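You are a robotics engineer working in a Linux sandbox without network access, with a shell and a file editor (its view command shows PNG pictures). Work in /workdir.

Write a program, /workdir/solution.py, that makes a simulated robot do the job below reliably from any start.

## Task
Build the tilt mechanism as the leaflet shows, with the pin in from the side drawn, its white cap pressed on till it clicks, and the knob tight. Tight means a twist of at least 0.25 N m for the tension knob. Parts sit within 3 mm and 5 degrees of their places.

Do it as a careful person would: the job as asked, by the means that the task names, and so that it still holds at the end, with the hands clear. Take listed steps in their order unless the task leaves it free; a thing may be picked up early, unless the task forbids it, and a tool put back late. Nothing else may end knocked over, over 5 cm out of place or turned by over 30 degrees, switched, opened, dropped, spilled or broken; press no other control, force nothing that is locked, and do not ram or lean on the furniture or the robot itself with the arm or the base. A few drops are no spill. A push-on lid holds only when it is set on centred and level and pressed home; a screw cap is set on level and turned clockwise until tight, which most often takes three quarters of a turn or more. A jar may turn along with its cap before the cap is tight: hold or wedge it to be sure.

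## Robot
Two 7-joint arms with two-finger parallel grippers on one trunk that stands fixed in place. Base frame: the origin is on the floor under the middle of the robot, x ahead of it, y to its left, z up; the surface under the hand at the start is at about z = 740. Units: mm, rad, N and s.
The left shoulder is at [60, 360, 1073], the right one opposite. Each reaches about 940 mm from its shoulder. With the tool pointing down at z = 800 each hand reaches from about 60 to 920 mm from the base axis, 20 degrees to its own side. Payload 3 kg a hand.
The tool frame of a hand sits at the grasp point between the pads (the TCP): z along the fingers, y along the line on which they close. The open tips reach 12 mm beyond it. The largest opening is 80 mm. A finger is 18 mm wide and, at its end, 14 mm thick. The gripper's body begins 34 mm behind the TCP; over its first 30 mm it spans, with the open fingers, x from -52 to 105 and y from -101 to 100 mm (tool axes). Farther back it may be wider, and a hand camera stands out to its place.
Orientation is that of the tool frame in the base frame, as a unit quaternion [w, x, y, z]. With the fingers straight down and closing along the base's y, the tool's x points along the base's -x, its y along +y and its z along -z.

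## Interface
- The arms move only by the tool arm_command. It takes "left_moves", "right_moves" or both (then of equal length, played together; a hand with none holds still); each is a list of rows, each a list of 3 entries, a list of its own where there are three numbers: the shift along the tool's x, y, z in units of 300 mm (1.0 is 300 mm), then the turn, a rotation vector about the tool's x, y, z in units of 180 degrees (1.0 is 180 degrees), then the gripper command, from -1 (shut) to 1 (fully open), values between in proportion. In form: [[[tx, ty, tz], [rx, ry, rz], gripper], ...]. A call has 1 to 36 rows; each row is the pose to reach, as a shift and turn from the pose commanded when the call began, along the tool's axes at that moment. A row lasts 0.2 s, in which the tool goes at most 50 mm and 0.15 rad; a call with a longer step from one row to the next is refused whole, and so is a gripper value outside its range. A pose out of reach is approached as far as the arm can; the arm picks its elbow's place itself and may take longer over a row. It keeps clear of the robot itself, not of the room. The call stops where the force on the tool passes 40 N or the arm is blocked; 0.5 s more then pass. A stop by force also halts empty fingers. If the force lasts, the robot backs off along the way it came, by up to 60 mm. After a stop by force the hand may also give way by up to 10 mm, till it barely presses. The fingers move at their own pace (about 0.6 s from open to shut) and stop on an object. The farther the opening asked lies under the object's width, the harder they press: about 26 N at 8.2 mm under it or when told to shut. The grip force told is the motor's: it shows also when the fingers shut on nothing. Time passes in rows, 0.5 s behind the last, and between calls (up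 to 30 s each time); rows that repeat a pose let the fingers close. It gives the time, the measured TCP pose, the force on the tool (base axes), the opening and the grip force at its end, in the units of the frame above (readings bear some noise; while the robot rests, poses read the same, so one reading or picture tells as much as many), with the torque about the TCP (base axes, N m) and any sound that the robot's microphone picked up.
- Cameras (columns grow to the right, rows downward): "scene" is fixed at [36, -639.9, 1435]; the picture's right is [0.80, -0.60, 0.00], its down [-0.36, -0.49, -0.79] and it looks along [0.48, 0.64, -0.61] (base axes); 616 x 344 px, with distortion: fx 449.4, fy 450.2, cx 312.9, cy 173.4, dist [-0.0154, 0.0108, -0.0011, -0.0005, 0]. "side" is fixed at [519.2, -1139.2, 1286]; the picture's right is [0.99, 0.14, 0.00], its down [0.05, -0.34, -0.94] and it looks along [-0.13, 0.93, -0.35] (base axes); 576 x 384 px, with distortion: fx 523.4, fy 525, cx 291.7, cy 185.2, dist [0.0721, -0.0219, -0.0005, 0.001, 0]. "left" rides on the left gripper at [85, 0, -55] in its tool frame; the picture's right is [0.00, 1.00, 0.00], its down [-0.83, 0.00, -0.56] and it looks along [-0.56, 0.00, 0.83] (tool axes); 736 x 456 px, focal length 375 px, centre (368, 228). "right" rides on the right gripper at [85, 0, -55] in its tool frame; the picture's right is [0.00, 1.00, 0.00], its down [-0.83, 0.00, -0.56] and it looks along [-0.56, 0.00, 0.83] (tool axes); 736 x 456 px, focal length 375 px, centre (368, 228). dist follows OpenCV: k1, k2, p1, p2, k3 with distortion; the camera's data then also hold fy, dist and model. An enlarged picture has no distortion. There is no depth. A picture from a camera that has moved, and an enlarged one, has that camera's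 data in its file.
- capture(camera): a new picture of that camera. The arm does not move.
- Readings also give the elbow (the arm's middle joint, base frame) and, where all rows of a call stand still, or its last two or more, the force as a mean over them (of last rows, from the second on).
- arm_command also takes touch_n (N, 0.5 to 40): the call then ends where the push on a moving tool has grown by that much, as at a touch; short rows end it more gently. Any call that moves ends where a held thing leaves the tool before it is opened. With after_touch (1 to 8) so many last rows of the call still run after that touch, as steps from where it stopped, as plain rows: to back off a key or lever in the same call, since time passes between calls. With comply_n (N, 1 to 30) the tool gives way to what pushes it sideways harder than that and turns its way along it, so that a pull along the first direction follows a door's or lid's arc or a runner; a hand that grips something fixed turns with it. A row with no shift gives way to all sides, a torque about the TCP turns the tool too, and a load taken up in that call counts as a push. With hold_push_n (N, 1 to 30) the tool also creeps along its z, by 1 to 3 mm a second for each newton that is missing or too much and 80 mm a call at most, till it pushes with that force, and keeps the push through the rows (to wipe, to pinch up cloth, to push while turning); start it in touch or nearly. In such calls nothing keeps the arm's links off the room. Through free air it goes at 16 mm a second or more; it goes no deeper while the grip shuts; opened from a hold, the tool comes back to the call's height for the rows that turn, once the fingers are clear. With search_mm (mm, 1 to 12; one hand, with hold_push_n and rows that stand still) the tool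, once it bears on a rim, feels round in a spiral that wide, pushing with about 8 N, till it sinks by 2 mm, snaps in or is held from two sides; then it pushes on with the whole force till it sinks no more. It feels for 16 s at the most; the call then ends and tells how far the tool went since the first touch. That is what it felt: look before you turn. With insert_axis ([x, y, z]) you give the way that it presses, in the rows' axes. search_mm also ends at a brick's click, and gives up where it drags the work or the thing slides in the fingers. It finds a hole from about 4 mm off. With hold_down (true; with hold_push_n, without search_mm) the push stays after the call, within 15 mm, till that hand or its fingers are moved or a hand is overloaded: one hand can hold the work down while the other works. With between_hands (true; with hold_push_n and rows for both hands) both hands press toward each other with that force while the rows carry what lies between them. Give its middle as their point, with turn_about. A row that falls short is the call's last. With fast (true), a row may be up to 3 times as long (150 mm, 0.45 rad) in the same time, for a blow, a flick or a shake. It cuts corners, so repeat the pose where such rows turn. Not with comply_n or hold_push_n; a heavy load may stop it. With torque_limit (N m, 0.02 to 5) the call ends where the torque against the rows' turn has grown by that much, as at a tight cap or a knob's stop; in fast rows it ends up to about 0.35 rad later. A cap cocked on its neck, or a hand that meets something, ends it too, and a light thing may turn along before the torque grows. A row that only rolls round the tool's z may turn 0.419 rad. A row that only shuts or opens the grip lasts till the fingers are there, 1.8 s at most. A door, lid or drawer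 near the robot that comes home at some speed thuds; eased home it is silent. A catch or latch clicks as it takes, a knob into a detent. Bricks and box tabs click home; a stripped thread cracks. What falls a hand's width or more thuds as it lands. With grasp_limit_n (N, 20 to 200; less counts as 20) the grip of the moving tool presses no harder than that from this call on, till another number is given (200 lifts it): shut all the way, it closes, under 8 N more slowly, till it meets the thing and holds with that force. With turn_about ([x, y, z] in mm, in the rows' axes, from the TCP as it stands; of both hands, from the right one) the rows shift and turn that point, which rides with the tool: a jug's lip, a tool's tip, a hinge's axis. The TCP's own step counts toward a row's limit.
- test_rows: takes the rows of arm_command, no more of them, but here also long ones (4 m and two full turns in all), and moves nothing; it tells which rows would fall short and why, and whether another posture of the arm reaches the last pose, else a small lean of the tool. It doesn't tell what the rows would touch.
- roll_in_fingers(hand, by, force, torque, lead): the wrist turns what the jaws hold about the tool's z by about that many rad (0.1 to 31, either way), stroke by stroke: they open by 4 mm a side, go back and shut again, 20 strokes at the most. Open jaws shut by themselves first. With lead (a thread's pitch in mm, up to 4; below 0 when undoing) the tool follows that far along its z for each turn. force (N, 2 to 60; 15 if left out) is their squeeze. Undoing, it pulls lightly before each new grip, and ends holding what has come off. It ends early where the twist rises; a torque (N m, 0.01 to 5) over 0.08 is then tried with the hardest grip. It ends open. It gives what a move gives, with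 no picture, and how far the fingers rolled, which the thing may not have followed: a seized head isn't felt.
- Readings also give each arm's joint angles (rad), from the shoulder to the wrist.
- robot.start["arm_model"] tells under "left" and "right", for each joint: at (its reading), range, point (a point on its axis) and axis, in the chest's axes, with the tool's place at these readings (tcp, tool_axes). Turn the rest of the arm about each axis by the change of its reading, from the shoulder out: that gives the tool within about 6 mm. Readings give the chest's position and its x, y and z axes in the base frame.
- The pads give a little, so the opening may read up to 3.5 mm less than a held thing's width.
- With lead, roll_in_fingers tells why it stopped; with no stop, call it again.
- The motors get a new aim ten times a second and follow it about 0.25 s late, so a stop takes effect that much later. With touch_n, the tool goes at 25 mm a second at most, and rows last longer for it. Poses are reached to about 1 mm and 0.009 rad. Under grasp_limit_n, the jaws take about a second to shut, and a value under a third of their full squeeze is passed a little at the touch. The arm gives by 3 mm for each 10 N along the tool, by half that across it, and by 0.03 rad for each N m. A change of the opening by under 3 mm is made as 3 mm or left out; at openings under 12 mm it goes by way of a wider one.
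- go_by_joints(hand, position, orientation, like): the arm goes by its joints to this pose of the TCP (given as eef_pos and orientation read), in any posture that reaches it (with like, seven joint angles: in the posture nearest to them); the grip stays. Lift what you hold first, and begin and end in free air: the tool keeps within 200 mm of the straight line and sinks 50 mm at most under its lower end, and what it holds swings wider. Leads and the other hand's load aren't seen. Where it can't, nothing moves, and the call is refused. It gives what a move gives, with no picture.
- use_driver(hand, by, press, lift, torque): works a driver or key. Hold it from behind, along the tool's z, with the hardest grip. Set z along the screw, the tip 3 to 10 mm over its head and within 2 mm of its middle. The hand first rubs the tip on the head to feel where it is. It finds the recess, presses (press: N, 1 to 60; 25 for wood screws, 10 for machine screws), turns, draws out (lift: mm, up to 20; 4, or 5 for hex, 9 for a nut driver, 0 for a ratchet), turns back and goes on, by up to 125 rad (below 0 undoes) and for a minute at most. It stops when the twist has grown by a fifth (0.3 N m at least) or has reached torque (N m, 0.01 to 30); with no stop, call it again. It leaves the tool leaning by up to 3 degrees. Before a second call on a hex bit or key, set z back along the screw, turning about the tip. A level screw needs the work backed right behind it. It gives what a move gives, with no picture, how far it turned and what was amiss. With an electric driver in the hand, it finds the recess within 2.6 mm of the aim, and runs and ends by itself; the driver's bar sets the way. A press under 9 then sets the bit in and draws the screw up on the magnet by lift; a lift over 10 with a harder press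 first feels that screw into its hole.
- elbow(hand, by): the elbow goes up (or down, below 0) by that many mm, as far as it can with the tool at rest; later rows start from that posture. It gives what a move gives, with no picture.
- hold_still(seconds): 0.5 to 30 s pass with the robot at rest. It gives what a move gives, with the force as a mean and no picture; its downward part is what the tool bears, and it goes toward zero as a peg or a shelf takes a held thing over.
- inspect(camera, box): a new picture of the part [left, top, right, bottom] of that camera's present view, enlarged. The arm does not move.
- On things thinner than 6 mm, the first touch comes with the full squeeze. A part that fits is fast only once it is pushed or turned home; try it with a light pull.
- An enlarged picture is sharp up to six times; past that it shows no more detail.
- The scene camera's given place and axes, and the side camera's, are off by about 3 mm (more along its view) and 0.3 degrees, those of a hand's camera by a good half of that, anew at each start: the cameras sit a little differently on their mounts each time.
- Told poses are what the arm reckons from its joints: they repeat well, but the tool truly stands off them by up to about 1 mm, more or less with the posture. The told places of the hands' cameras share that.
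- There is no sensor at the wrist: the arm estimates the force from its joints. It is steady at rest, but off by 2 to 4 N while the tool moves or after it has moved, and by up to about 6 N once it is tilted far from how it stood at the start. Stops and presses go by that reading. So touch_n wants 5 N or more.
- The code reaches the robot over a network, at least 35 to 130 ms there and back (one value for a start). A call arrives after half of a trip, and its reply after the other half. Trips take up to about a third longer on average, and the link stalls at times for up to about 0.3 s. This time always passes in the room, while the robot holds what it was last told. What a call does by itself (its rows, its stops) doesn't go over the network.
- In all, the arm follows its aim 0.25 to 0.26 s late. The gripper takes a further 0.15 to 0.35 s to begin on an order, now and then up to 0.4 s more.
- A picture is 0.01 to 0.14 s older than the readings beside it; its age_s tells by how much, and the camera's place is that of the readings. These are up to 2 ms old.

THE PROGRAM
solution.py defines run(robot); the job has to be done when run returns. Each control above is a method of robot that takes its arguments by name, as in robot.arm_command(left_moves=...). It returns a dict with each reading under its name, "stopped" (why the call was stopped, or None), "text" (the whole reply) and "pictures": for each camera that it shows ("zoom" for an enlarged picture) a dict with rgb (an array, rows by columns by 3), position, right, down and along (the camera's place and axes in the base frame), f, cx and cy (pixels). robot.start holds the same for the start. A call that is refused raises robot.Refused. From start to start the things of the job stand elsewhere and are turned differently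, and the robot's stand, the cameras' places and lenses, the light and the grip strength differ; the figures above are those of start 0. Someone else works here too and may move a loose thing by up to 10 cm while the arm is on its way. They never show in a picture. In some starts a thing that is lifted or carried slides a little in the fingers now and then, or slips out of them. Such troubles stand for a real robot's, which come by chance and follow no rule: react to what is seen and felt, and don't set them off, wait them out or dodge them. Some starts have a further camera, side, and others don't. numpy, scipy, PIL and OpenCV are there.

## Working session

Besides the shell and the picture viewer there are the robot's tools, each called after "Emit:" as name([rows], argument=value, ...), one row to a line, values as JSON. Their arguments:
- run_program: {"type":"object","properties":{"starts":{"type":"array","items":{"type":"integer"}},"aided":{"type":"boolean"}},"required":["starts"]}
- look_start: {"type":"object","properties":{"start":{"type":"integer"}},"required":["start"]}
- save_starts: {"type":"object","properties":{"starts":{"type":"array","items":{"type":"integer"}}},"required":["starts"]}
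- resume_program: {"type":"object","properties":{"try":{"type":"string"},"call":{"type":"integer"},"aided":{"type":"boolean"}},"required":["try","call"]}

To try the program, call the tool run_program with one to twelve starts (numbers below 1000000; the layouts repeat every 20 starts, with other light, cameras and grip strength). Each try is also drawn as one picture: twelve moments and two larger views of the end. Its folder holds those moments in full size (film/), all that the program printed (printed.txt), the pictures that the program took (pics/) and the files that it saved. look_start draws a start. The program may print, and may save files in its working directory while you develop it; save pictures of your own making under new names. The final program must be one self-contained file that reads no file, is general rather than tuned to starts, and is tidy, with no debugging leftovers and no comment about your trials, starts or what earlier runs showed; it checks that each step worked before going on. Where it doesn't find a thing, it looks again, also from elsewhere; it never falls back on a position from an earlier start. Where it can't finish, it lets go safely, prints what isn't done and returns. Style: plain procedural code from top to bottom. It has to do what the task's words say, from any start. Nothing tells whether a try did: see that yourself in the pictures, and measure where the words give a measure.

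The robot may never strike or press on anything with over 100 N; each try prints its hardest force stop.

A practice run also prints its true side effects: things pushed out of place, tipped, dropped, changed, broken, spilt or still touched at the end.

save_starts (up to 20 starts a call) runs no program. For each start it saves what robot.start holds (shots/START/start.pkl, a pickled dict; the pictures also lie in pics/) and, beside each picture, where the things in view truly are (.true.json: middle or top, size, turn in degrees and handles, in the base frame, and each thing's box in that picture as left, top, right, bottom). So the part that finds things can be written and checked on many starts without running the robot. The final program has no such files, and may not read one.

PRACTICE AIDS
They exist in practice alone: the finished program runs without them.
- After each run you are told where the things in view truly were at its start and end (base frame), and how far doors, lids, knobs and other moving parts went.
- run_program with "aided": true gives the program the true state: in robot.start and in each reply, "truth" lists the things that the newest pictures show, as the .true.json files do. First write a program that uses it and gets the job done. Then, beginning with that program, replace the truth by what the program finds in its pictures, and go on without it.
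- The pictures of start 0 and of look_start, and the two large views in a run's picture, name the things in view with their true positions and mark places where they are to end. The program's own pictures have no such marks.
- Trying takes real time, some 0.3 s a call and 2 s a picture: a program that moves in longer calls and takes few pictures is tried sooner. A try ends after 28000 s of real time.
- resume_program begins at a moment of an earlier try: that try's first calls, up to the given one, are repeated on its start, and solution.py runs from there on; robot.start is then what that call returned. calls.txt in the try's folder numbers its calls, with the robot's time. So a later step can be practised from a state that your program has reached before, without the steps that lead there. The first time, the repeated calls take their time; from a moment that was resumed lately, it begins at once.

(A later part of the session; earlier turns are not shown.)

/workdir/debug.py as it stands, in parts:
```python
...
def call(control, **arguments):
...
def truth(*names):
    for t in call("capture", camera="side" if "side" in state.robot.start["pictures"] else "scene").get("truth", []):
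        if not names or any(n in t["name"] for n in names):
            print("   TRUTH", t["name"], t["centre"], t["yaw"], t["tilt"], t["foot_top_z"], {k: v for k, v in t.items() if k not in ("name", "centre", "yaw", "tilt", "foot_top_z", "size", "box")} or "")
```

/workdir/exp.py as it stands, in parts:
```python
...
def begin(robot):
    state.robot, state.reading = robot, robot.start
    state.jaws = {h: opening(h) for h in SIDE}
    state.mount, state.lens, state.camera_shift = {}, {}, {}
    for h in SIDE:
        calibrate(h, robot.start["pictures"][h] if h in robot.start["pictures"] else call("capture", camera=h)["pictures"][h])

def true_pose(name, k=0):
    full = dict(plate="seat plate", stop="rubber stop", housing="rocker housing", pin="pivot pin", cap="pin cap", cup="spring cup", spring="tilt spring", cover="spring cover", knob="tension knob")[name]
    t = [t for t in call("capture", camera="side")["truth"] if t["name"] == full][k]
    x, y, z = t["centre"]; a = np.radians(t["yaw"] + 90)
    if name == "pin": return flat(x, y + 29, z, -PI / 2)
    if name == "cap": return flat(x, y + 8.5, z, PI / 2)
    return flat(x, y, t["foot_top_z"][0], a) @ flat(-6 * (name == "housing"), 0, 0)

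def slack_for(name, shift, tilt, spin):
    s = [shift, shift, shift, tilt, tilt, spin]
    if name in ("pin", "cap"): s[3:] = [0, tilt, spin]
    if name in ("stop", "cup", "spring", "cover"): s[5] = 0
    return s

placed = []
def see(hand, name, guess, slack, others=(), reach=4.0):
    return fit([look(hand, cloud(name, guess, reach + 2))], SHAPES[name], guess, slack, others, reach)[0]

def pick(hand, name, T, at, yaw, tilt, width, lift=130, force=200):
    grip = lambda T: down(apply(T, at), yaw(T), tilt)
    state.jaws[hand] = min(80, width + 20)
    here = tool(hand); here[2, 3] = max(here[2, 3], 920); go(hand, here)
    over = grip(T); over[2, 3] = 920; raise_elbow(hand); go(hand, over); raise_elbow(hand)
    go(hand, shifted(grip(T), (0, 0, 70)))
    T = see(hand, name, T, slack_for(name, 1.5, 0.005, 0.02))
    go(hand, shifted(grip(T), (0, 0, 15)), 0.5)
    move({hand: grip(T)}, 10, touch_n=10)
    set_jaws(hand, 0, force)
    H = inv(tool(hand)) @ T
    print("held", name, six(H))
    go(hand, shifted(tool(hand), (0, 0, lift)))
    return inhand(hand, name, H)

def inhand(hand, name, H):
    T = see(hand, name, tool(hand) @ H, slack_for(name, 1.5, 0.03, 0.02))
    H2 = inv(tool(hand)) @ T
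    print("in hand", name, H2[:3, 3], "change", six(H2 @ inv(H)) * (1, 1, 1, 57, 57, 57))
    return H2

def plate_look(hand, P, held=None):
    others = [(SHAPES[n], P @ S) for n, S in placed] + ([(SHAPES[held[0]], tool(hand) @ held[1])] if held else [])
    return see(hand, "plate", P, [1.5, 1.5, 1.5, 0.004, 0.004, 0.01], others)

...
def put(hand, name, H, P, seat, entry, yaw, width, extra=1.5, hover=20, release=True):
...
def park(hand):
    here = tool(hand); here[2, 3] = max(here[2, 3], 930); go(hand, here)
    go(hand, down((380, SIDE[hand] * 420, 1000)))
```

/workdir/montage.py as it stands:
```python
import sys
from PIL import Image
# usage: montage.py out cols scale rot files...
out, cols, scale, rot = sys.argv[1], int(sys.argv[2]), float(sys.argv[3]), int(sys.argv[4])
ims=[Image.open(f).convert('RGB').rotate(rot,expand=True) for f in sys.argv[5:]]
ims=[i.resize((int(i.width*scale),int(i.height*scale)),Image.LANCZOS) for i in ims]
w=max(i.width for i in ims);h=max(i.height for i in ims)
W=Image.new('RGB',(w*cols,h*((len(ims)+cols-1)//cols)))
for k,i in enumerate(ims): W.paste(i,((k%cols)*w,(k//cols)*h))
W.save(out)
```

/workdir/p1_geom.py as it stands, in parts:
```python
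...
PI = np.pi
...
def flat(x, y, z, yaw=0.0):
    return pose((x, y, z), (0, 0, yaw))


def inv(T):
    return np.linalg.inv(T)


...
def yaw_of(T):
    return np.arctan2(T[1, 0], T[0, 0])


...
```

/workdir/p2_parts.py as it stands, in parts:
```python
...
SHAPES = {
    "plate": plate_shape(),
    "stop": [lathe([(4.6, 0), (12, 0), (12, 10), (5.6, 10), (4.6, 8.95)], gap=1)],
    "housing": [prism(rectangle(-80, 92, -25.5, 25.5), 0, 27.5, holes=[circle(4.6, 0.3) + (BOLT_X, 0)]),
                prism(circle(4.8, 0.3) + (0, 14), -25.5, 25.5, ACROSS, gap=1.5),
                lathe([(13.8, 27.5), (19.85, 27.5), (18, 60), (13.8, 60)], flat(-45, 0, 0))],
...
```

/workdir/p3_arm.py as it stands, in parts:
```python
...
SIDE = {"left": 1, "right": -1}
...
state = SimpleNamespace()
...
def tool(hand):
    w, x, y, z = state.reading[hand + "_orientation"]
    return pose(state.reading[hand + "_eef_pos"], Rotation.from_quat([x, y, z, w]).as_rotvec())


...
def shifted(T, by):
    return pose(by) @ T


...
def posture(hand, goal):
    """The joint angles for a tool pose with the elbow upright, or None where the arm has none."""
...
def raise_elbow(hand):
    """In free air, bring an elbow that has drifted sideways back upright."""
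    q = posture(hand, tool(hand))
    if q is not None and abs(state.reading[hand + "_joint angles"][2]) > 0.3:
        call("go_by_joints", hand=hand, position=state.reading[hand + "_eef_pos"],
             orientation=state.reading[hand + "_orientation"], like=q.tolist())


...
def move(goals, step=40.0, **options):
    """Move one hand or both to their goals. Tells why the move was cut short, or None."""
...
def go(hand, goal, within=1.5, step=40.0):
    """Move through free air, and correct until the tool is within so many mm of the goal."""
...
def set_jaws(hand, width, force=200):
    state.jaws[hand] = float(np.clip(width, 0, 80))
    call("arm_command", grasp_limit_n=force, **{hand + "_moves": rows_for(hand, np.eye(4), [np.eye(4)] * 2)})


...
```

View /tmp/m.png

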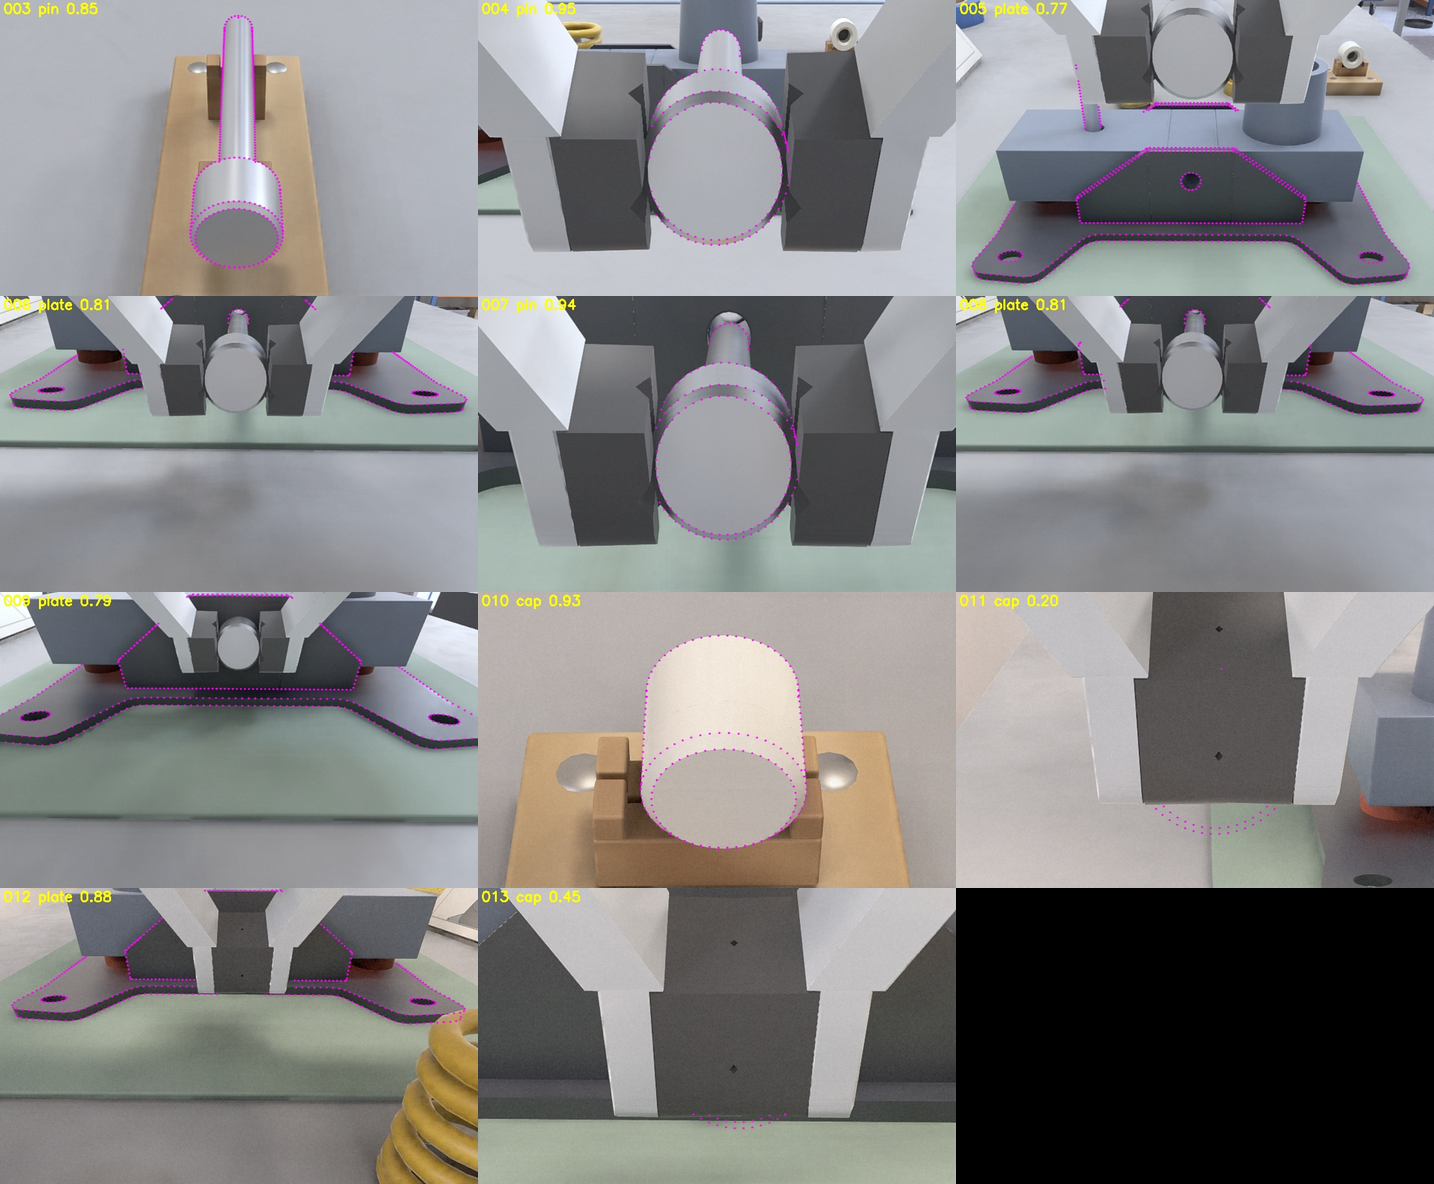

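```bash
cd /workdir && sed -n 150,162p runs/011_start3/calls.txt; cat > body.py <<'E'

def run(robot):
    begin(robot)
    C = true_pose("cap")
    def zoom():
        see("right", "cap", C, slack_for("cap", 1.5, 0.02, 0.02), reach=6)
    zoom()
    for w in (26, 22, 19):
        set_jaws("right", w)
    zoom()
    set_jaws("right", 0, 20); zoom()
    call("hold_still", seconds=0.5)
    for k in range(3):
        move({"right": shifted(tool("right"), (0, 0, 3))}); zoom()
    truth("cap")
E
cat p1_geom.py p2_parts.py p3_arm.py exp.py body.py debug.py > solution.py
```

```text
150 159.6 s go_by_joints
151 160.5 s arm_command
152 160.6 s inspect
153 161.7 s arm_command
154 162.4 s arm_command
155 163.2 s arm_command
156 164.0 s arm_command
157 165.2 s arm_command
158 166.3 s arm_command
159 167.8 s arm_command
160 167.9 s inspect
161 169.5 s arm_command
162 171.0 s arm_command
```

Emit:
resume_program(try="011_start3", call=157, aided=true)

```text
start 3: the program ran to its end; ended at 176 s after 18 calls; force stops 0; side effects: tm plate is still touched; tm pin is still touched; tm cap is still touched; picture: runs/012_start3/film.png
truly, at the start (base frame, mm): seat plate middle [585.0, 72.0, 791.0], turned -1.0 degrees; rubber stop middle [474.0, 87.0, 745.0], turned -68.0 degrees; rubber stop middle [499.0, 256.0, 745.0], turned 161.0 degrees; rocker housing middle [713.0, 360.0, 770.0], turned -150.0 degrees; pivot pin middle [594.0, 352.0, 770.0], turned 0.0 degrees; spring cup middle [594.0, -132.0, 745.0], turned -74.0 degrees; tilt spring middle [688.0, -101.0, 760.0], turned 147.0 degrees; spring cover middle [718.0, -166.0, 753.0], turned 88.0 degrees; pin cap middle [507.0, -140.0, 769.0], turned 180.0 degrees; tension knob middle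 [585.0, -239.0, 754.0], turned 11.0 degrees
truly, at the end (base frame, mm): seat plate middle [640.0, 49.0, 791.0], turned -90.0 degrees; rubber stop middle [719.0, 49.0, 752.0], turned -70.0 degrees; rubber stop middle [574.0, 49.0, 752.0], turned 161.0 degrees; rocker housing middle [646.0, 49.0, 787.0], turned -90.0 degrees; pivot pin middle [641.0, 51.0, 770.0], turned 1.0 degrees; spring cup middle [594.0, -132.0, 745.0], turned -74.0 degrees; tilt spring middle [688.0, -101.0, 760.0], turned 147.0 degrees; spring cover middle [718.0, -166.0, 753.0], turned 88.0 degrees; pin cap middle [506.0, -139.0, 779.0], turned -178.0 degrees; tension knob middle [585.0, -239.0, 754.0], turned 11.0 degrees; leaflet middle [932.0, -4.0, 873.0], turned -85.0 degrees
   fit 001 other share 0.75 at [640.94  90.02 775.05] yaw 90.5 moved [-1.8   0.02 -0.07 -0.04  0.01  0.03]
   fit 002 other share 0.81 at [ 507.37 -143.14  777.68] yaw -90.3 moved [ 0.65 -0.78  0.22 -0.04 -0.04 -0.04]
   fit 003 cap share 0.90 at [ 507.26 -130.83  769.05] yaw 89.7 moved [ 0.67 -0.26  0.05  0.   -0.08 -0.32]
      [5 t=167.3] r n=2 [ 506.3 -142.4  778.3] F [ 0.   0.3 -2.2] M [ 0.01  0.04 -0.04] o 26.0 g 0.0 E [ 250. -270. 1323.] q [ 0.42  0.45  0.05  2.36  0.98  0.33 -2.04] {'grasp_limit_n': 200} 
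      [6 t=168.7] r n=2 [ 506.3 -142.4  778.4] F [ 0.   0.5 -2.5] M [-0.05  0.02 -0.03] o 22.0 g 0.1 E [ 250. -270. 1323.] q [ 0.42  0.44  0.05  2.36  0.98  0.33 -2.04] {'grasp_limit_n': 200} 
      [7 t=170.2] r n=2 [ 506.3 -142.3  778.4] F [ 0.   0.5 -2.9] M [-0.03  0.01 -0.11] o 19.0 g 0.1 E [ 250. -270. 1323.] q [ 0.42  0.44  0.05  2.36  0.98  0.33 -2.04] {'grasp_limit_n': 200} 
   fit 004 cap share 0.86 at [ 507.18 -130.81  769.03] yaw 89.8 moved [ 0.69 -0.18  0.03 -0.   -0.05 -0.23]
      [9 t=172.0] r n=2 [ 506.4 -143.   778.5] F [ 0.6  0.6 -3.1] M [ 0.01  0.08 -0.05] o 17.2 g 17.5 E [ 250. -270. 1323.] q [ 0.42  0.44  0.05  2.36  0.98  0.33 -2.04] {'grasp_limit_n': 20} 
   fit 005 cap share 0.82 at [ 506.53 -130.61  769.84] yaw 90.4 moved [ 0.89  0.47  0.84 -0.    0.21  0.4 ]
      [12 t=174.0] r n=1 [ 506.4 -143.1  780.9] F [ 0.3  0.2 -4.3] M [ 0.11  0.15 -0.15] o 17.2 g 17.4 E [ 248. -271. 1325.] q [ 0.42  0.44  0.04  2.37  0.97  0.34 -2.03]  
   fit 006 cap share 0.83 at [ 506.75 -130.6   772.22] yaw 90.4 moved [ 0.9   0.25  3.22 -0.    0.25  0.39]
      [14 t=174.9] r n=1 [ 506. -143.  784.] F [-0.2  0.3 -5.2] M [ 0.13 -0.06 -0.18] o 17.2 g 17.3 E [ 246. -272. 1327.] q [ 0.43  0.43  0.04  2.37  0.96  0.34 -2.02]  
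   fit 007 cap share 0.42 at [ 506.15 -132.78  773.26] yaw 91.1 moved [-1.28  0.85  4.26  0.   -0.41  1.09]
      [16 t=175.8] r n=1 [ 506.1 -142.9  787.6] F [ 0.2  0.5 -5.2] M [ 0.05 -0.06 -0.27] o 17.2 g 17.8 E [ 243. -272. 1329.] q [ 0.43  0.42  0.04  2.38  0.95  0.35 -2.01]  
   fit 008 cap share 0.50 at [ 506.83 -132.37  773.41] yaw 89.8 moved [-0.87  0.17  4.41  0.    0.12 -0.23]
   TRUTH pin cap [506.0, -139.0, 779.0] -178.0 90 [768.0, 789.0]
```

```bash
cd /workdir/runs/012_start3; python ../../montage.py /tmp/m.png 3 0.65 0 fit_00[3-9]*.jpg
```

```text
(no output)
```

View /tmp/m.png

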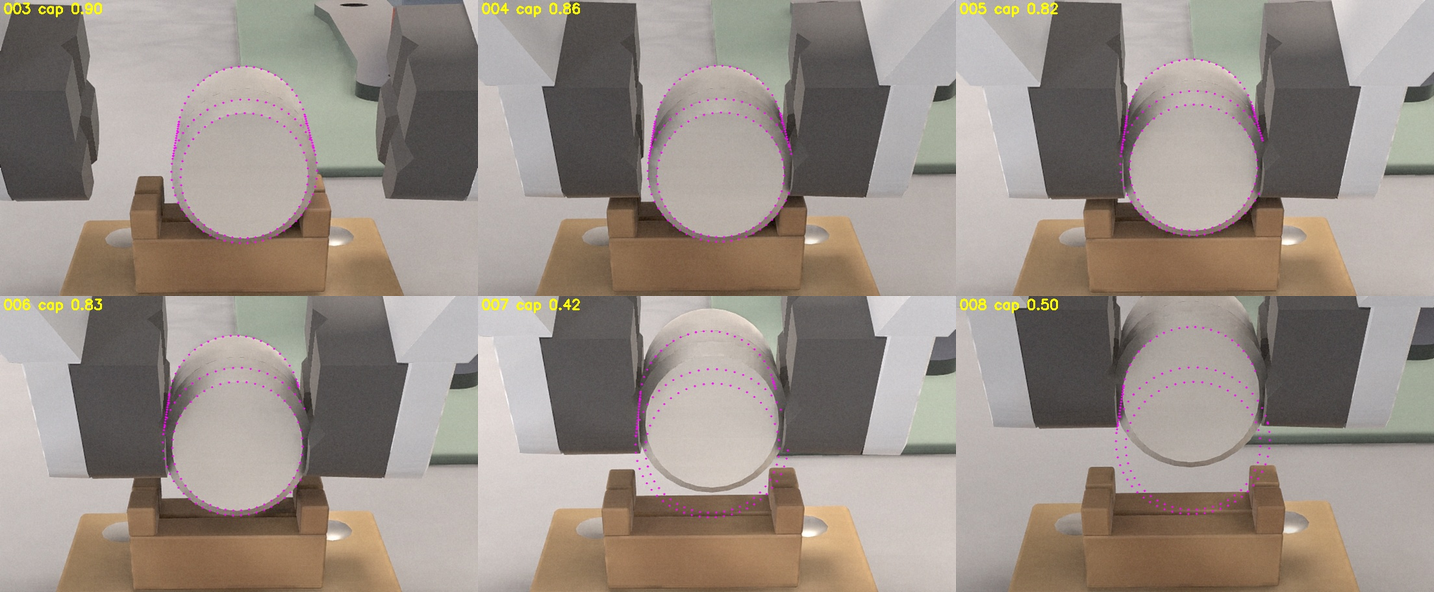

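```bash
cd /workdir
cat > body.py <<'E'

def run(robot):
    begin(robot)
    state.jaws = dict(left=0, right=0)
    placed.extend([("stop", flat(79, 0, 4)), ("stop", flat(-66, 0, 4)), ("housing", flat(0, 0, 14))])
    P = true_pose("plate")
    Hc = inhand("right", "cap", inv(tool("right")) @ true_pose("cap"))
    go("right", shifted(tool("right"), (0, 0, 70)))
    cseat = lambda out: P @ flat(0, -31 - out, 28, PI / 2)
    G = cseat(50) @ inv(Hc); G[2, 3] = 860; go("right", G); raise_elbow("right")
    go("right", cseat(30) @ inv(Hc))
    P = plate_look("right", P, ("cap", Hc)); Hc = inhand("right", "cap", Hc)
    see("right", "pin", P @ flat(0, 31, 28, -PI / 2), slack_for("pin", 1, 0.01, 0.01), [(SHAPES["plate"], P), (SHAPES["housing"], P @ flat(0, 0, 14)), (SHAPES["cap"], tool("right") @ Hc)])
    go("right", cseat(14) @ inv(Hc), 0.7)
    for out in (9, 6, 4, 2, 0, -2, -4, -6, -8, -10):
        print("out", out, move({"right": cseat(out) @ inv(Hc)}, 5))
        print("left", state.reading["left_eef_pos"], state.reading["left_force"])
        if "click" in state.reading["text"] or state.reading["stopped"]: break
    print(state.reading["text"])
    inhand("right", "cap", Hc)
    truth("pin", "plate", "housing")
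E
cat p1_geom.py p2_parts.py p3_arm.py exp.py body.py debug.py > solution.py; tail -2 runs/012_start3/calls.txt
```

```text
174 175.9 s inspect
175 176.1 s capture
```

Emit:
resume_program(try="012_start3", call=175, aided=true)

```text
start 3: the program ran to its end; ended at 195 s after 28 calls; force stops 0; side effects: tm plate is still touched; tm pin is still touched; tm cap is still touched; picture: runs/013_start3/film.png
truly, at the start (base frame, mm): seat plate middle [585.0, 72.0, 791.0], turned -1.0 degrees; rubber stop middle [474.0, 87.0, 745.0], turned -68.0 degrees; rubber stop middle [499.0, 256.0, 745.0], turned 161.0 degrees; rocker housing middle [713.0, 360.0, 770.0], turned -150.0 degrees; pivot pin middle [594.0, 352.0, 770.0], turned 0.0 degrees; spring cup middle [594.0, -132.0, 745.0], turned -74.0 degrees; tilt spring middle [688.0, -101.0, 760.0], turned 147.0 degrees; spring cover middle [718.0, -166.0, 753.0], turned 88.0 degrees; pin cap middle [507.0, -140.0, 769.0], turned 180.0 degrees; tension knob middle [585.0, -239.0, 754.0], turned 11.0 degrees
truly, at the end (base frame, mm): seat plate middle [642.0, 56.0, 791.0], turned -91.0 degrees; rubber stop middle [721.0, 54.0, 752.0], turned -71.0 degrees; rubber stop middle [575.0, 56.0, 752.0], turned 161.0 degrees; rocker housing middle [647.0, 56.0, 787.0], turned -91.0 degrees; pivot pin middle [642.0, 58.0, 771.0], turned -7.0 degrees; spring cup middle [594.0, -132.0, 745.0], turned -74.0 degrees; tilt spring middle [688.0, -101.0, 760.0], turned 147.0 degrees; spring cover middle [718.0, -166.0, 753.0], turned 88.0 degrees; pin cap middle [642.0, 17.0, 771.0], turned -176.0 degrees; tension knob middle [585.0, -239.0, 754.0], turned 11.0 degrees; leaflet middle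 [932.0, -4.0, 873.0], turned -85.0 degrees
99. 1221.] q [ 0.08  0.87  0.48  1.75 -0.13  0.46 -1.08]  
out 0 None
left [641.0, 91.7, 774.4] [-3.1, 4.4, -0.6]
      [22 t=191.2] r n=1 [640.8   7.5 780.1] F [-0.2 -8.2 -3.3] M [0.13 0.06 0.01] o 17.2 g 17.7 E [ 347. -302. 1219.] q [ 0.06  0.88  0.5   1.74 -0.15  0.47 -1.05]  
out -2 None
left [640.8, 93.3, 774.5] [-4.4, 7.4, 1.0]
      [23 t=192.0] r n=1 [641.    7.5 780.2] F [ -0.8 -13.5  -2.7] M [0.09 0.05 0.03] o 17.2 g 17.7 E [ 348. -306. 1217.] q [ 0.04  0.89  0.52  1.74 -0.19  0.47 -1.03]  
out -4 None
left [640.9, 93.3, 774.4] [-4.6, 8.1, 1.0]
      [24 t=193.0] r n=2 [641.7   9.7 780.3] F [  1.3 -18.8  -3.5] M [-0.07 -0.01  0.05] o 17.2 g 18.1 E [ 350. -308. 1214.] q [ 0.03  0.9   0.54  1.73 -0.23  0.48 -1.  ]  heard: snap
out -6 None
left [641.8, 94.7, 774.8] [-3.3, 9.2, 1.6]
      [25 t=194.0] r n=2 [641.7  12.1 780.5] F [  1.9 -22.9  -2.1] M [-0.18 -0.07  0.02] o 17.2 g 17.7 E [ 352. -311. 1211.] q [ 0.02  0.91  0.56  1.73 -0.27  0.47 -0.97]  
out -8 None
left [642.0, 97.0, 774.7] [-3.3, 12.9, 1.5]
      [26 t=195.1] r n=1 [641.6  13.9 780.3] F [  2.3 -29.   -0.4] M [-0.12 -0.09 -0.17] o 17.2 g 17.7 E [ 357. -323. 1204.] q [-0.04  0.94  0.62  1.72 -0.38  0.5  -0.9 ]  
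out -10 None
left [642.0, 98.2, 774.1] [-3.8, 16.6, 1.0]
time_s: 195.1
left_eef_pos: [642.0, 98.2, 774.1]
left_orientation: [0.114, 0.694, 0.702, -0.115]
left_force: [-3.8, 16.6, 1.0]
left_torque: [0.07, 0.03, -0.19]
left_opening: 16.8
left_finger_force: 35.2
left_joint angles: [0.433, 0.707, -0.035, 1.887, 0.689, 0.518, -1.751]
left_elbow: [303.8, 250.0, 1260.0]
right_eef_pos: [641.6, 13.9, 780.3]
right_orientation: [0.114, -0.694, 0.701, 0.116]
right_force: [2.3, -29.0, -0.4]
right_torque: [-0.12, -0.09, -0.17]
right_opening: 17.2
right_finger_force: 17.7
right_joint angles: [-0.035, 0.944, 0.618, 1.717, -0.384, 0.497, -0.899]
right_elbow: [356.9, -323.0, 1204.0]
right joints allow a turn about the tool's z of: [0.175, -3.142]
chest position: [-0.1, -0.2, 1073.0]
chest axes: [[1.0, 0.0, 0.0001], [0.0, 1.0, 0.0002], [-0.0001, -0.0002, 1.0]]
   fit 007 cap share 0.97 at [641.73  25.71 771.51] yaw 89.6 moved [-0.15 -0.41  0.47 -0.    0.5  -0.15]
in hand cap [-8.36 -0.06 12.12] change [-0.12 -0.38 -0.57  0.05  0.5   0.15]
   TRUTH seat plate [642.0, 56.0, 791.0] -91.0 0 [743.0, 839.0] 
   TRUTH rocker housing [647.0, 56.0, 787.0] -91.0 0 [757.0, 817.0] 
   TRUTH pivot pin [642.0, 58.0, 771.0] -7.0 89 [760.0, 782.0] 
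   TRUTH pin cap [642.0, 17.0, 771.0] -176.0 89 [761.0, 782.0]
```

```bash
cd /workdir/runs/013_start3; cut -c1-230 printed.txt | head -42; python ../../montage.py /tmp/m.png 3 0.65 0 fit_00[3-9]*.jpg film/11*
```

```text
   fit 001 other share 0.75 at [641.08  90.01 775.  ] yaw 90.5 moved [-1.79  0.16 -0.02 -0.04  0.01  0.03]
   fit 002 other share 0.72 at [ 507.4  -142.98  786.99] yaw -90.3 moved [ 0.33 -1.21  0.42 -0.03 -0.03 -0.05]
   fit 003 cap share 0.88 at [ 506.08 -130.7   778.93] yaw 90.3 moved [-0.2  -0.08 -0.07 -0.    0.19  0.28]
in hand cap [-8.7   0.09 12.01] change [ 0.16 -0.14 -0.03 -0.09  0.19 -0.26]
      [6 t=177.8] r n=2 [ 505.1 -142.8  856.9] F [-0.3 -1.  -3.4] M [ 0.11 -0.03 -0.3 ] o 17.2 g 17.4 E [ 194. -294. 1363.] q [ 0.48  0.22 -0.04  2.44  0.76  0.45 -1.81]  
      [7 t=179.7] r n=5 [640.8 -44.6 861.5] F [-1.1  0.7 -1.9] M [-0.18 -0.17 -0.12] o 17.2 g 17.3 E [ 269. -243. 1295.] q [ 0.54  0.57 -0.09  1.87  0.6   0.64 -1.57]  
      [8 t=180.5] r n=1 [639.8 -43.9 860.5] F [ 0.   1.2 -1.7] M [-0.15  0.06 -0.11] o 17.2 g 17.9 E [ 269. -242. 1295.] q [ 0.55  0.57 -0.09  1.87  0.61  0.64 -1.57]  
      [9 t=182.4] r n=3 [639.8 -24.5 779.3] F [ 1.2  0.6 -2.7] M [ 0.03  0.06 -0.01] o 17.2 g 17.3 E [ 327. -277. 1242.] q [ 0.21  0.78  0.3   1.81  0.23  0.46 -1.35]  
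   fit 004 plate share 0.86 at [640.04  49.52 742.94] yaw 0.0 moved [ 0.04  0.52 -0.06 -0.07 -0.04  0.01]
   fit 005 cap share 0.92 at [639.37 -12.49 770.11] yaw 90.2 moved [-0.13  0.26 -0.68 -0.   -0.02 -0.15]
in hand cap [-8.35  0.35 12.61] change [ 0.35  0.29  0.61  0.05 -0.02  0.14]
   fit 006 pin share 0.00 at [640.02  80.55 770.9 ] yaw -90.0 moved [ 0.  0.  0.  0. -0. -0.]
      [13 t=184.2] r n=1 [641.   -7.4 779.5] F [ 0.7 -1.8 -3. ] M [ 0.05  0.01 -0.15] o 17.2 g 17.6 E [ 341. -298. 1228.] q [ 0.09  0.84  0.44  1.77 -0.05  0.46 -1.14]  
      [14 t=184.9] r n=1 [639.9  -7.1 780.9] F [ 0.8 -0.5 -3.7] M [ 0.06 -0.04 -0.08] o 17.2 g 17.6 E [ 341. -300. 1229.] q [ 0.09  0.84  0.45  1.78 -0.04  0.45 -1.15]  
      [15 t=185.8] r n=1 [640.6  -7.7 779.5] F [ 0.1 -0.5 -2.7] M [ 0.1   0.04 -0.15] o 17.2 g 17.8 E [ 341. -300. 1228.] q [ 0.09  0.84  0.45  1.78 -0.04  0.45 -1.15]  
      [16 t=186.5] r n=1 [639.9  -7.2 780.4] F [ 0.1 -1.7 -2.9] M [ 0.22 -0.1  -0.09] o 17.2 g 17.8 E [ 340. -298. 1229.] q [ 0.1   0.84  0.44  1.78 -0.05  0.45 -1.14]  
      [17 t=187.3] r n=1 [641.1  -2.8 780.3] F [-0.9 -1.4 -2.6] M [ 0.03 -0.16 -0.14] o 17.2 g 17.7 E [ 341. -297. 1226.] q [ 0.1   0.85  0.45  1.76 -0.05  0.46 -1.14]  
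out 9 None
left [641.0, 91.6, 774.4] [-3.6, 4.5, 0.1]
      [18 t=188.1] r n=1 [640.2   0.3 779.9] F [ 0.6 -2.  -4.1] M [-0.01 -0.11 -0.05] o 17.2 g 17.5 E [ 341. -294. 1226.] q [ 0.11  0.85  0.44  1.77 -0.05  0.45 -1.13]  
out 6 None
left [641.0, 91.6, 774.4] [-3.3, 4.6, -0.4]
      [19 t=188.9] r n=1 [640.4   2.8 780.1] F [ 1.4 -1.1 -4.7] M [ 0.14 -0.03 -0.12] o 17.2 g 17.6 E [ 343. -299. 1223.] q [ 0.08  0.86  0.47  1.76 -0.08  0.45 -1.11]  
out 4 None
left [641.0, 91.7, 774.4] [-3.6, 4.0, -0.2]
      [20 t=189.7] r n=1 [640.2   4.3 780.2] F [ 1.8 -1.8 -4.2] M [ 0.18 -0.05 -0.06] o 17.2 g 17.5 E [ 345. -300. 1222.] q [ 0.07  0.87  0.48  1.76 -0.13  0.46 -1.08]  
out 2 None
left [641.0, 91.6, 774.4] [-3.4, 4.1, -0.3]
      [21 t=190.5] r n=1 [640.3   5.7 779.7] F [ 1.4 -3.9 -3.2] M [ 0.06  0.03 -0.01] o 17.2 g 17.7 E [ 345. -299. 1221.] q [ 0.08  0.87  0.48  1.75 -0.13  0.46 -1.08]  
out 0 None
left [641.0, 91.7, 774.4] [-3.1, 4.4, -0.6]
      [22 t=191.2] r n=1 [640.8   7.5 780.1] F [-0.2 -8.2 -3.3] M [0.13 0.06 0.01] o 17.2 g 17.7 E [ 347. -302. 1219.] q [ 0.06  0.88  0.5   1.74 -0.15  0.47 -1.05]  
out -2 None
left [640.8, 93.3, 774.5] [-4.4, 7.4, 1.0]
      [23 t=192.0] r n=1 [641.    7.5 780.2] F [ -0.8 -13.5  -2.7] M [0.09 0.05 0.03] o 17.2 g 17.7 E [ 348. -306. 1217.] q [ 0.04  0.89  0.52  1.74 -0.19  0.47 -1.03]  
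out -4 None
left [640.9, 93.3, 774.4] [-4.6, 8.1, 1.0]
      [24 t=193.0] r n=2 [641.7   9.7 780.3] F [  1.3 -18.8  -3.5] M [-0.07 -0.01  0.05] o 17.2 g 18.1 E [ 350. -308. 1214.] q [ 0.03  0.9   0.54  1.73 -0.23  0.48 -1.  ]  heard: snap
out -6 None
left [641.8, 94.7, 774.8] [-3.3, 9.2, 1.6]
      [25 t=194.0] r n=2 [641.7  12.1 780.5] F [  1.9 -22.9  -2.1] M [-0.18 -0.07  0.02] o 17.2 g 17.7 E [ 352. -311. 1211.] q [ 0.02  0.91  0.56  1.73 -0.27  0.47 -0.97]  
out -8 None
```

View /tmp/m.png

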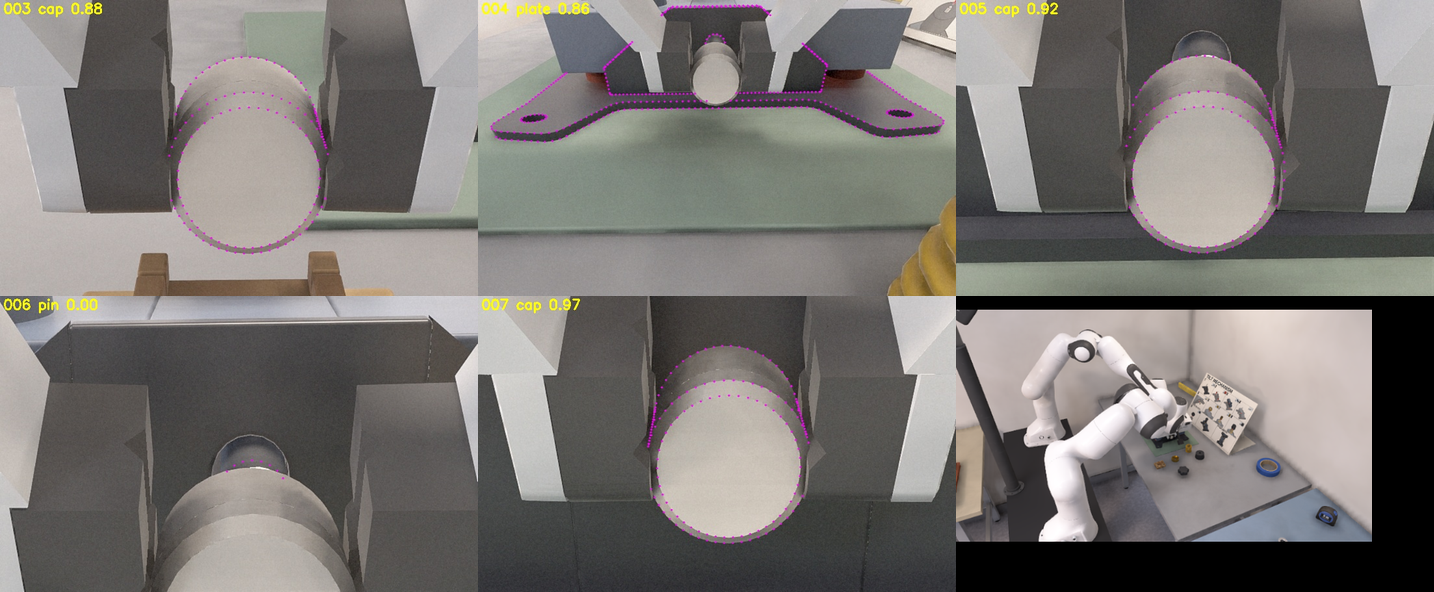

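```bash
cd /workdir
python - <<'E'
s=open('exp.py').read()
s=s.replace("    set_jaws(hand, 0, force)\n","    set_jaws(hand, width + 3); set_jaws(hand, 0, 20)\n    if force > 20: set_jaws(hand, 0, force)\n")
open('exp.py','w').write(s)
E
cat > body.py <<'E'

def run(robot):
    begin(robot)
    state.jaws = dict(left=0, right=0)
    placed.extend([("stop", flat(79, 0, 4)), ("stop", flat(-66, 0, 4)), ("housing", flat(0, 0, 14))])
    set_jaws("right", 30); set_jaws("left", 30)
    for h in ("right", "left"):
        go(h, shifted(tool(h), (0, SIDE[h] * 40, 20))); go(h, shifted(tool(h), (0, SIDE[h] * 40, 100)))
    park("left"); raise_elbow("right")
    P = true_pose("plate")
    truth("pin", "plate", "housing")
    for name, at, width, z, extra in (("cup", 15, 40, 41.5, -8), ("spring", 34, 32, 44.5, 1.5), ("cover", 22, 46, 59.5, 3)):
        T = true_pose(name); T = flat(*T[:3, 3])
        H = pick("right", name, T, (0, 0, at), lambda T: 0.3, 0, width, force=20)
        P = put("right", name, H, P, flat(50, 0, z), 96, 0.3, width, extra)
        truth(name, "plate", "spring")
    T = true_pose("knob")
    k = round((0.3 - yaw_of(T)) / (PI / 3))
    H = pick("right", "knob", T, (0, 0, 24), lambda T: yaw_of(T) + k * PI / 3, 0, 46)
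    P = put("right", "knob", H, P, flat(50, 0, 86.5), 96, 0.3, 46, 0, release=False)
    truth("knob", "cover", "spring")
E
cat p1_geom.py p2_parts.py p3_arm.py exp.py body.py debug.py > solution.py; tail -1 runs/013_start3/calls.txt
```

```text
203 195.3 s capture
```

Emit:
resume_program(try="013_start3", call=203, aided=true)

```text
start 3: the program ran to its end; ended at 320 s after 130 calls; force stops 0; side effects: tm knob is still touched; picture: runs/014_start3/film.png
truly, at the start (base frame, mm): seat plate middle [585.0, 72.0, 791.0], turned -1.0 degrees; rubber stop middle [474.0, 87.0, 745.0], turned -68.0 degrees; rubber stop middle [499.0, 256.0, 745.0], turned 161.0 degrees; rocker housing middle [713.0, 360.0, 770.0], turned -150.0 degrees; pivot pin middle [594.0, 352.0, 770.0], turned 0.0 degrees; spring cup middle [594.0, -132.0, 745.0], turned -74.0 degrees; tilt spring middle [688.0, -101.0, 760.0], turned 147.0 degrees; spring cover middle [718.0, -166.0, 753.0], turned 88.0 degrees; pin cap middle [507.0, -140.0, 769.0], turned 180.0 degrees; tension knob middle [585.0, -239.0, 754.0], turned 11.0 degrees
truly, at the end (base frame, mm): seat plate middle [639.0, 52.0, 791.0], turned -89.0 degrees; rubber stop middle [718.0, 52.0, 752.0], turned -69.0 degrees; rubber stop middle [573.0, 50.0, 752.0], turned 162.0 degrees; rocker housing middle [645.0, 51.0, 787.0], turned -89.0 degrees; pivot pin middle [639.0, 53.0, 770.0], turned 1.0 degrees; spring cup middle [688.0, 52.0, 790.0], turned -74.0 degrees; tilt spring middle [688.0, 52.0, 808.0], turned 156.0 degrees; spring cover middle [689.0, 53.0, 817.0], turned 89.0 degrees; pin cap middle [640.0, 13.0, 770.0], turned -179.0 degrees; tension knob middle [689.0, 52.0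, 852.0], turned -13.0 degrees; leaflet middle [932.0, -4.0, 873.0], turned -85.0 degrees
    [119 t=311.8] r n=4 [ 585.  -238.9  894.9] F [ 1.3  1.6 -3.3] M [-0.21  0.08 -0.13] o 45.2 g 33.5 E [ 212. -331. 1361.] q [ 0.14  0.24  0.08  2.27 -0.03  0.63 -0.46]  
   fit 022 knob share 0.71 at [ 584.79 -239.19  871.61] yaw 100.9 moved [-0.06  0.03  0.43  0.02  0.2   0.01]
in hand knob [ 0.48 -0.03 23.29] change [ 0.    0.03 -0.43  0.17  0.11 -0.01]
      [121 t=314.1] r n=8 [689.3  52.3 894.3] F [-0.2 -0.3 -3.5] M [-0.2  -0.25 -0.1 ] o 45.2 g 33.8 E [ 307. -209. 1224.] q [ 0.53  0.84  0.08  1.27 -0.07  1.03  0.32]  
      [122 t=315.0] r n=1 [687.2  52.3 882.8] F [ 0.9  0.4 -3.6] M [-0.11  0.06 -0.14] o 45.2 g 34.2 E [ 309. -208. 1220.] q [ 0.53  0.85  0.08  1.27 -0.07  1.02  0.32]  
   fit 023 plate share 0.73 at [638.25  51.42 743.99] yaw 0.7 moved [-0.13  0.14 -0.05 -0.06  0.07  0.  ]
   fit 024 knob share 0.72 at [686.49  51.91 859.26] yaw 77.0 moved [-0.29  0.25 -0.26  0.04 -0.1  -0.07]
in hand knob [ 0.84 -0.15 23.54] change [ 0.37 -0.16  0.25 -0.1  -0.01  0.07]
      [125 t=316.3] r n=1 [688.9  52.1 867.4] F [ 2.4  0.4 -2.4] M [-0.16  0.06 -0.02] o 45.2 g 33.6 E [ 312. -205. 1213.] q [ 0.53  0.87  0.07  1.27 -0.08  0.99  0.32]  
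      [126 t=317.1] r n=1 [688.4  53.3 865.8] F [ 2.5  0.3 -2.1] M [-0.12  0.14  0.01] o 45.2 g 33.9 E [ 313. -206. 1211.] q [ 0.53  0.88  0.08  1.26 -0.07  1.    0.31]  
      [127 t=317.9] r n=1 [688.7  52.  866.6] F [ 2.2  1.3 -2.4] M [-0.24  0.02 -0.05] o 45.2 g 34.2 E [ 312. -206. 1213.] q [ 0.53  0.87  0.07  1.27 -0.08  0.99  0.32]  
      [128 t=318.6] r n=1 [688.8  52.  866.6] F [ 2.1  1.1 -2.6] M [-0.22  0.03 -0.04] o 45.2 g 33.6 E [ 312. -206. 1212.] q [ 0.53  0.87  0.07  1.27 -0.08  0.99  0.32]  
      [129 t=320.0] r n=3 [689.2  52.9 862.2] F [ 1.   0.8 -0.2] M [-0.32 -0.06  0.03] o 45.2 g 33.5 E [ 314. -205. 1209.] q [ 0.53  0.89  0.08  1.26 -0.07  0.99  0.31] {'touch_n': 8} stopped in row 3 (right hand): the force on the tool changed by as much as was asked; the commanded pose now lies on the row's line, as far along as the tool got
stopped in row 3 (right hand): the force on the tool changed by as much as was asked; the commanded pose now lies on the row's line, as far along as the tool got
part in plate [50.46  0.47 94.57  0.01  0.    1.34]
   TRUTH spring cup [688.0, 52.0, 790.0] -74.0 0 [785.0, 796.0] 
   TRUTH tilt spring [688.0, 52.0, 808.0] 156.0 0 [788.0, 828.0] 
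   TRUTH spring cover [689.0, 53.0, 817.0] 89.0 0 [804.0, 831.0] 
   TRUTH tension knob [689.0, 52.0, 852.0] -13.0 0 [838.0, 866.0]
```

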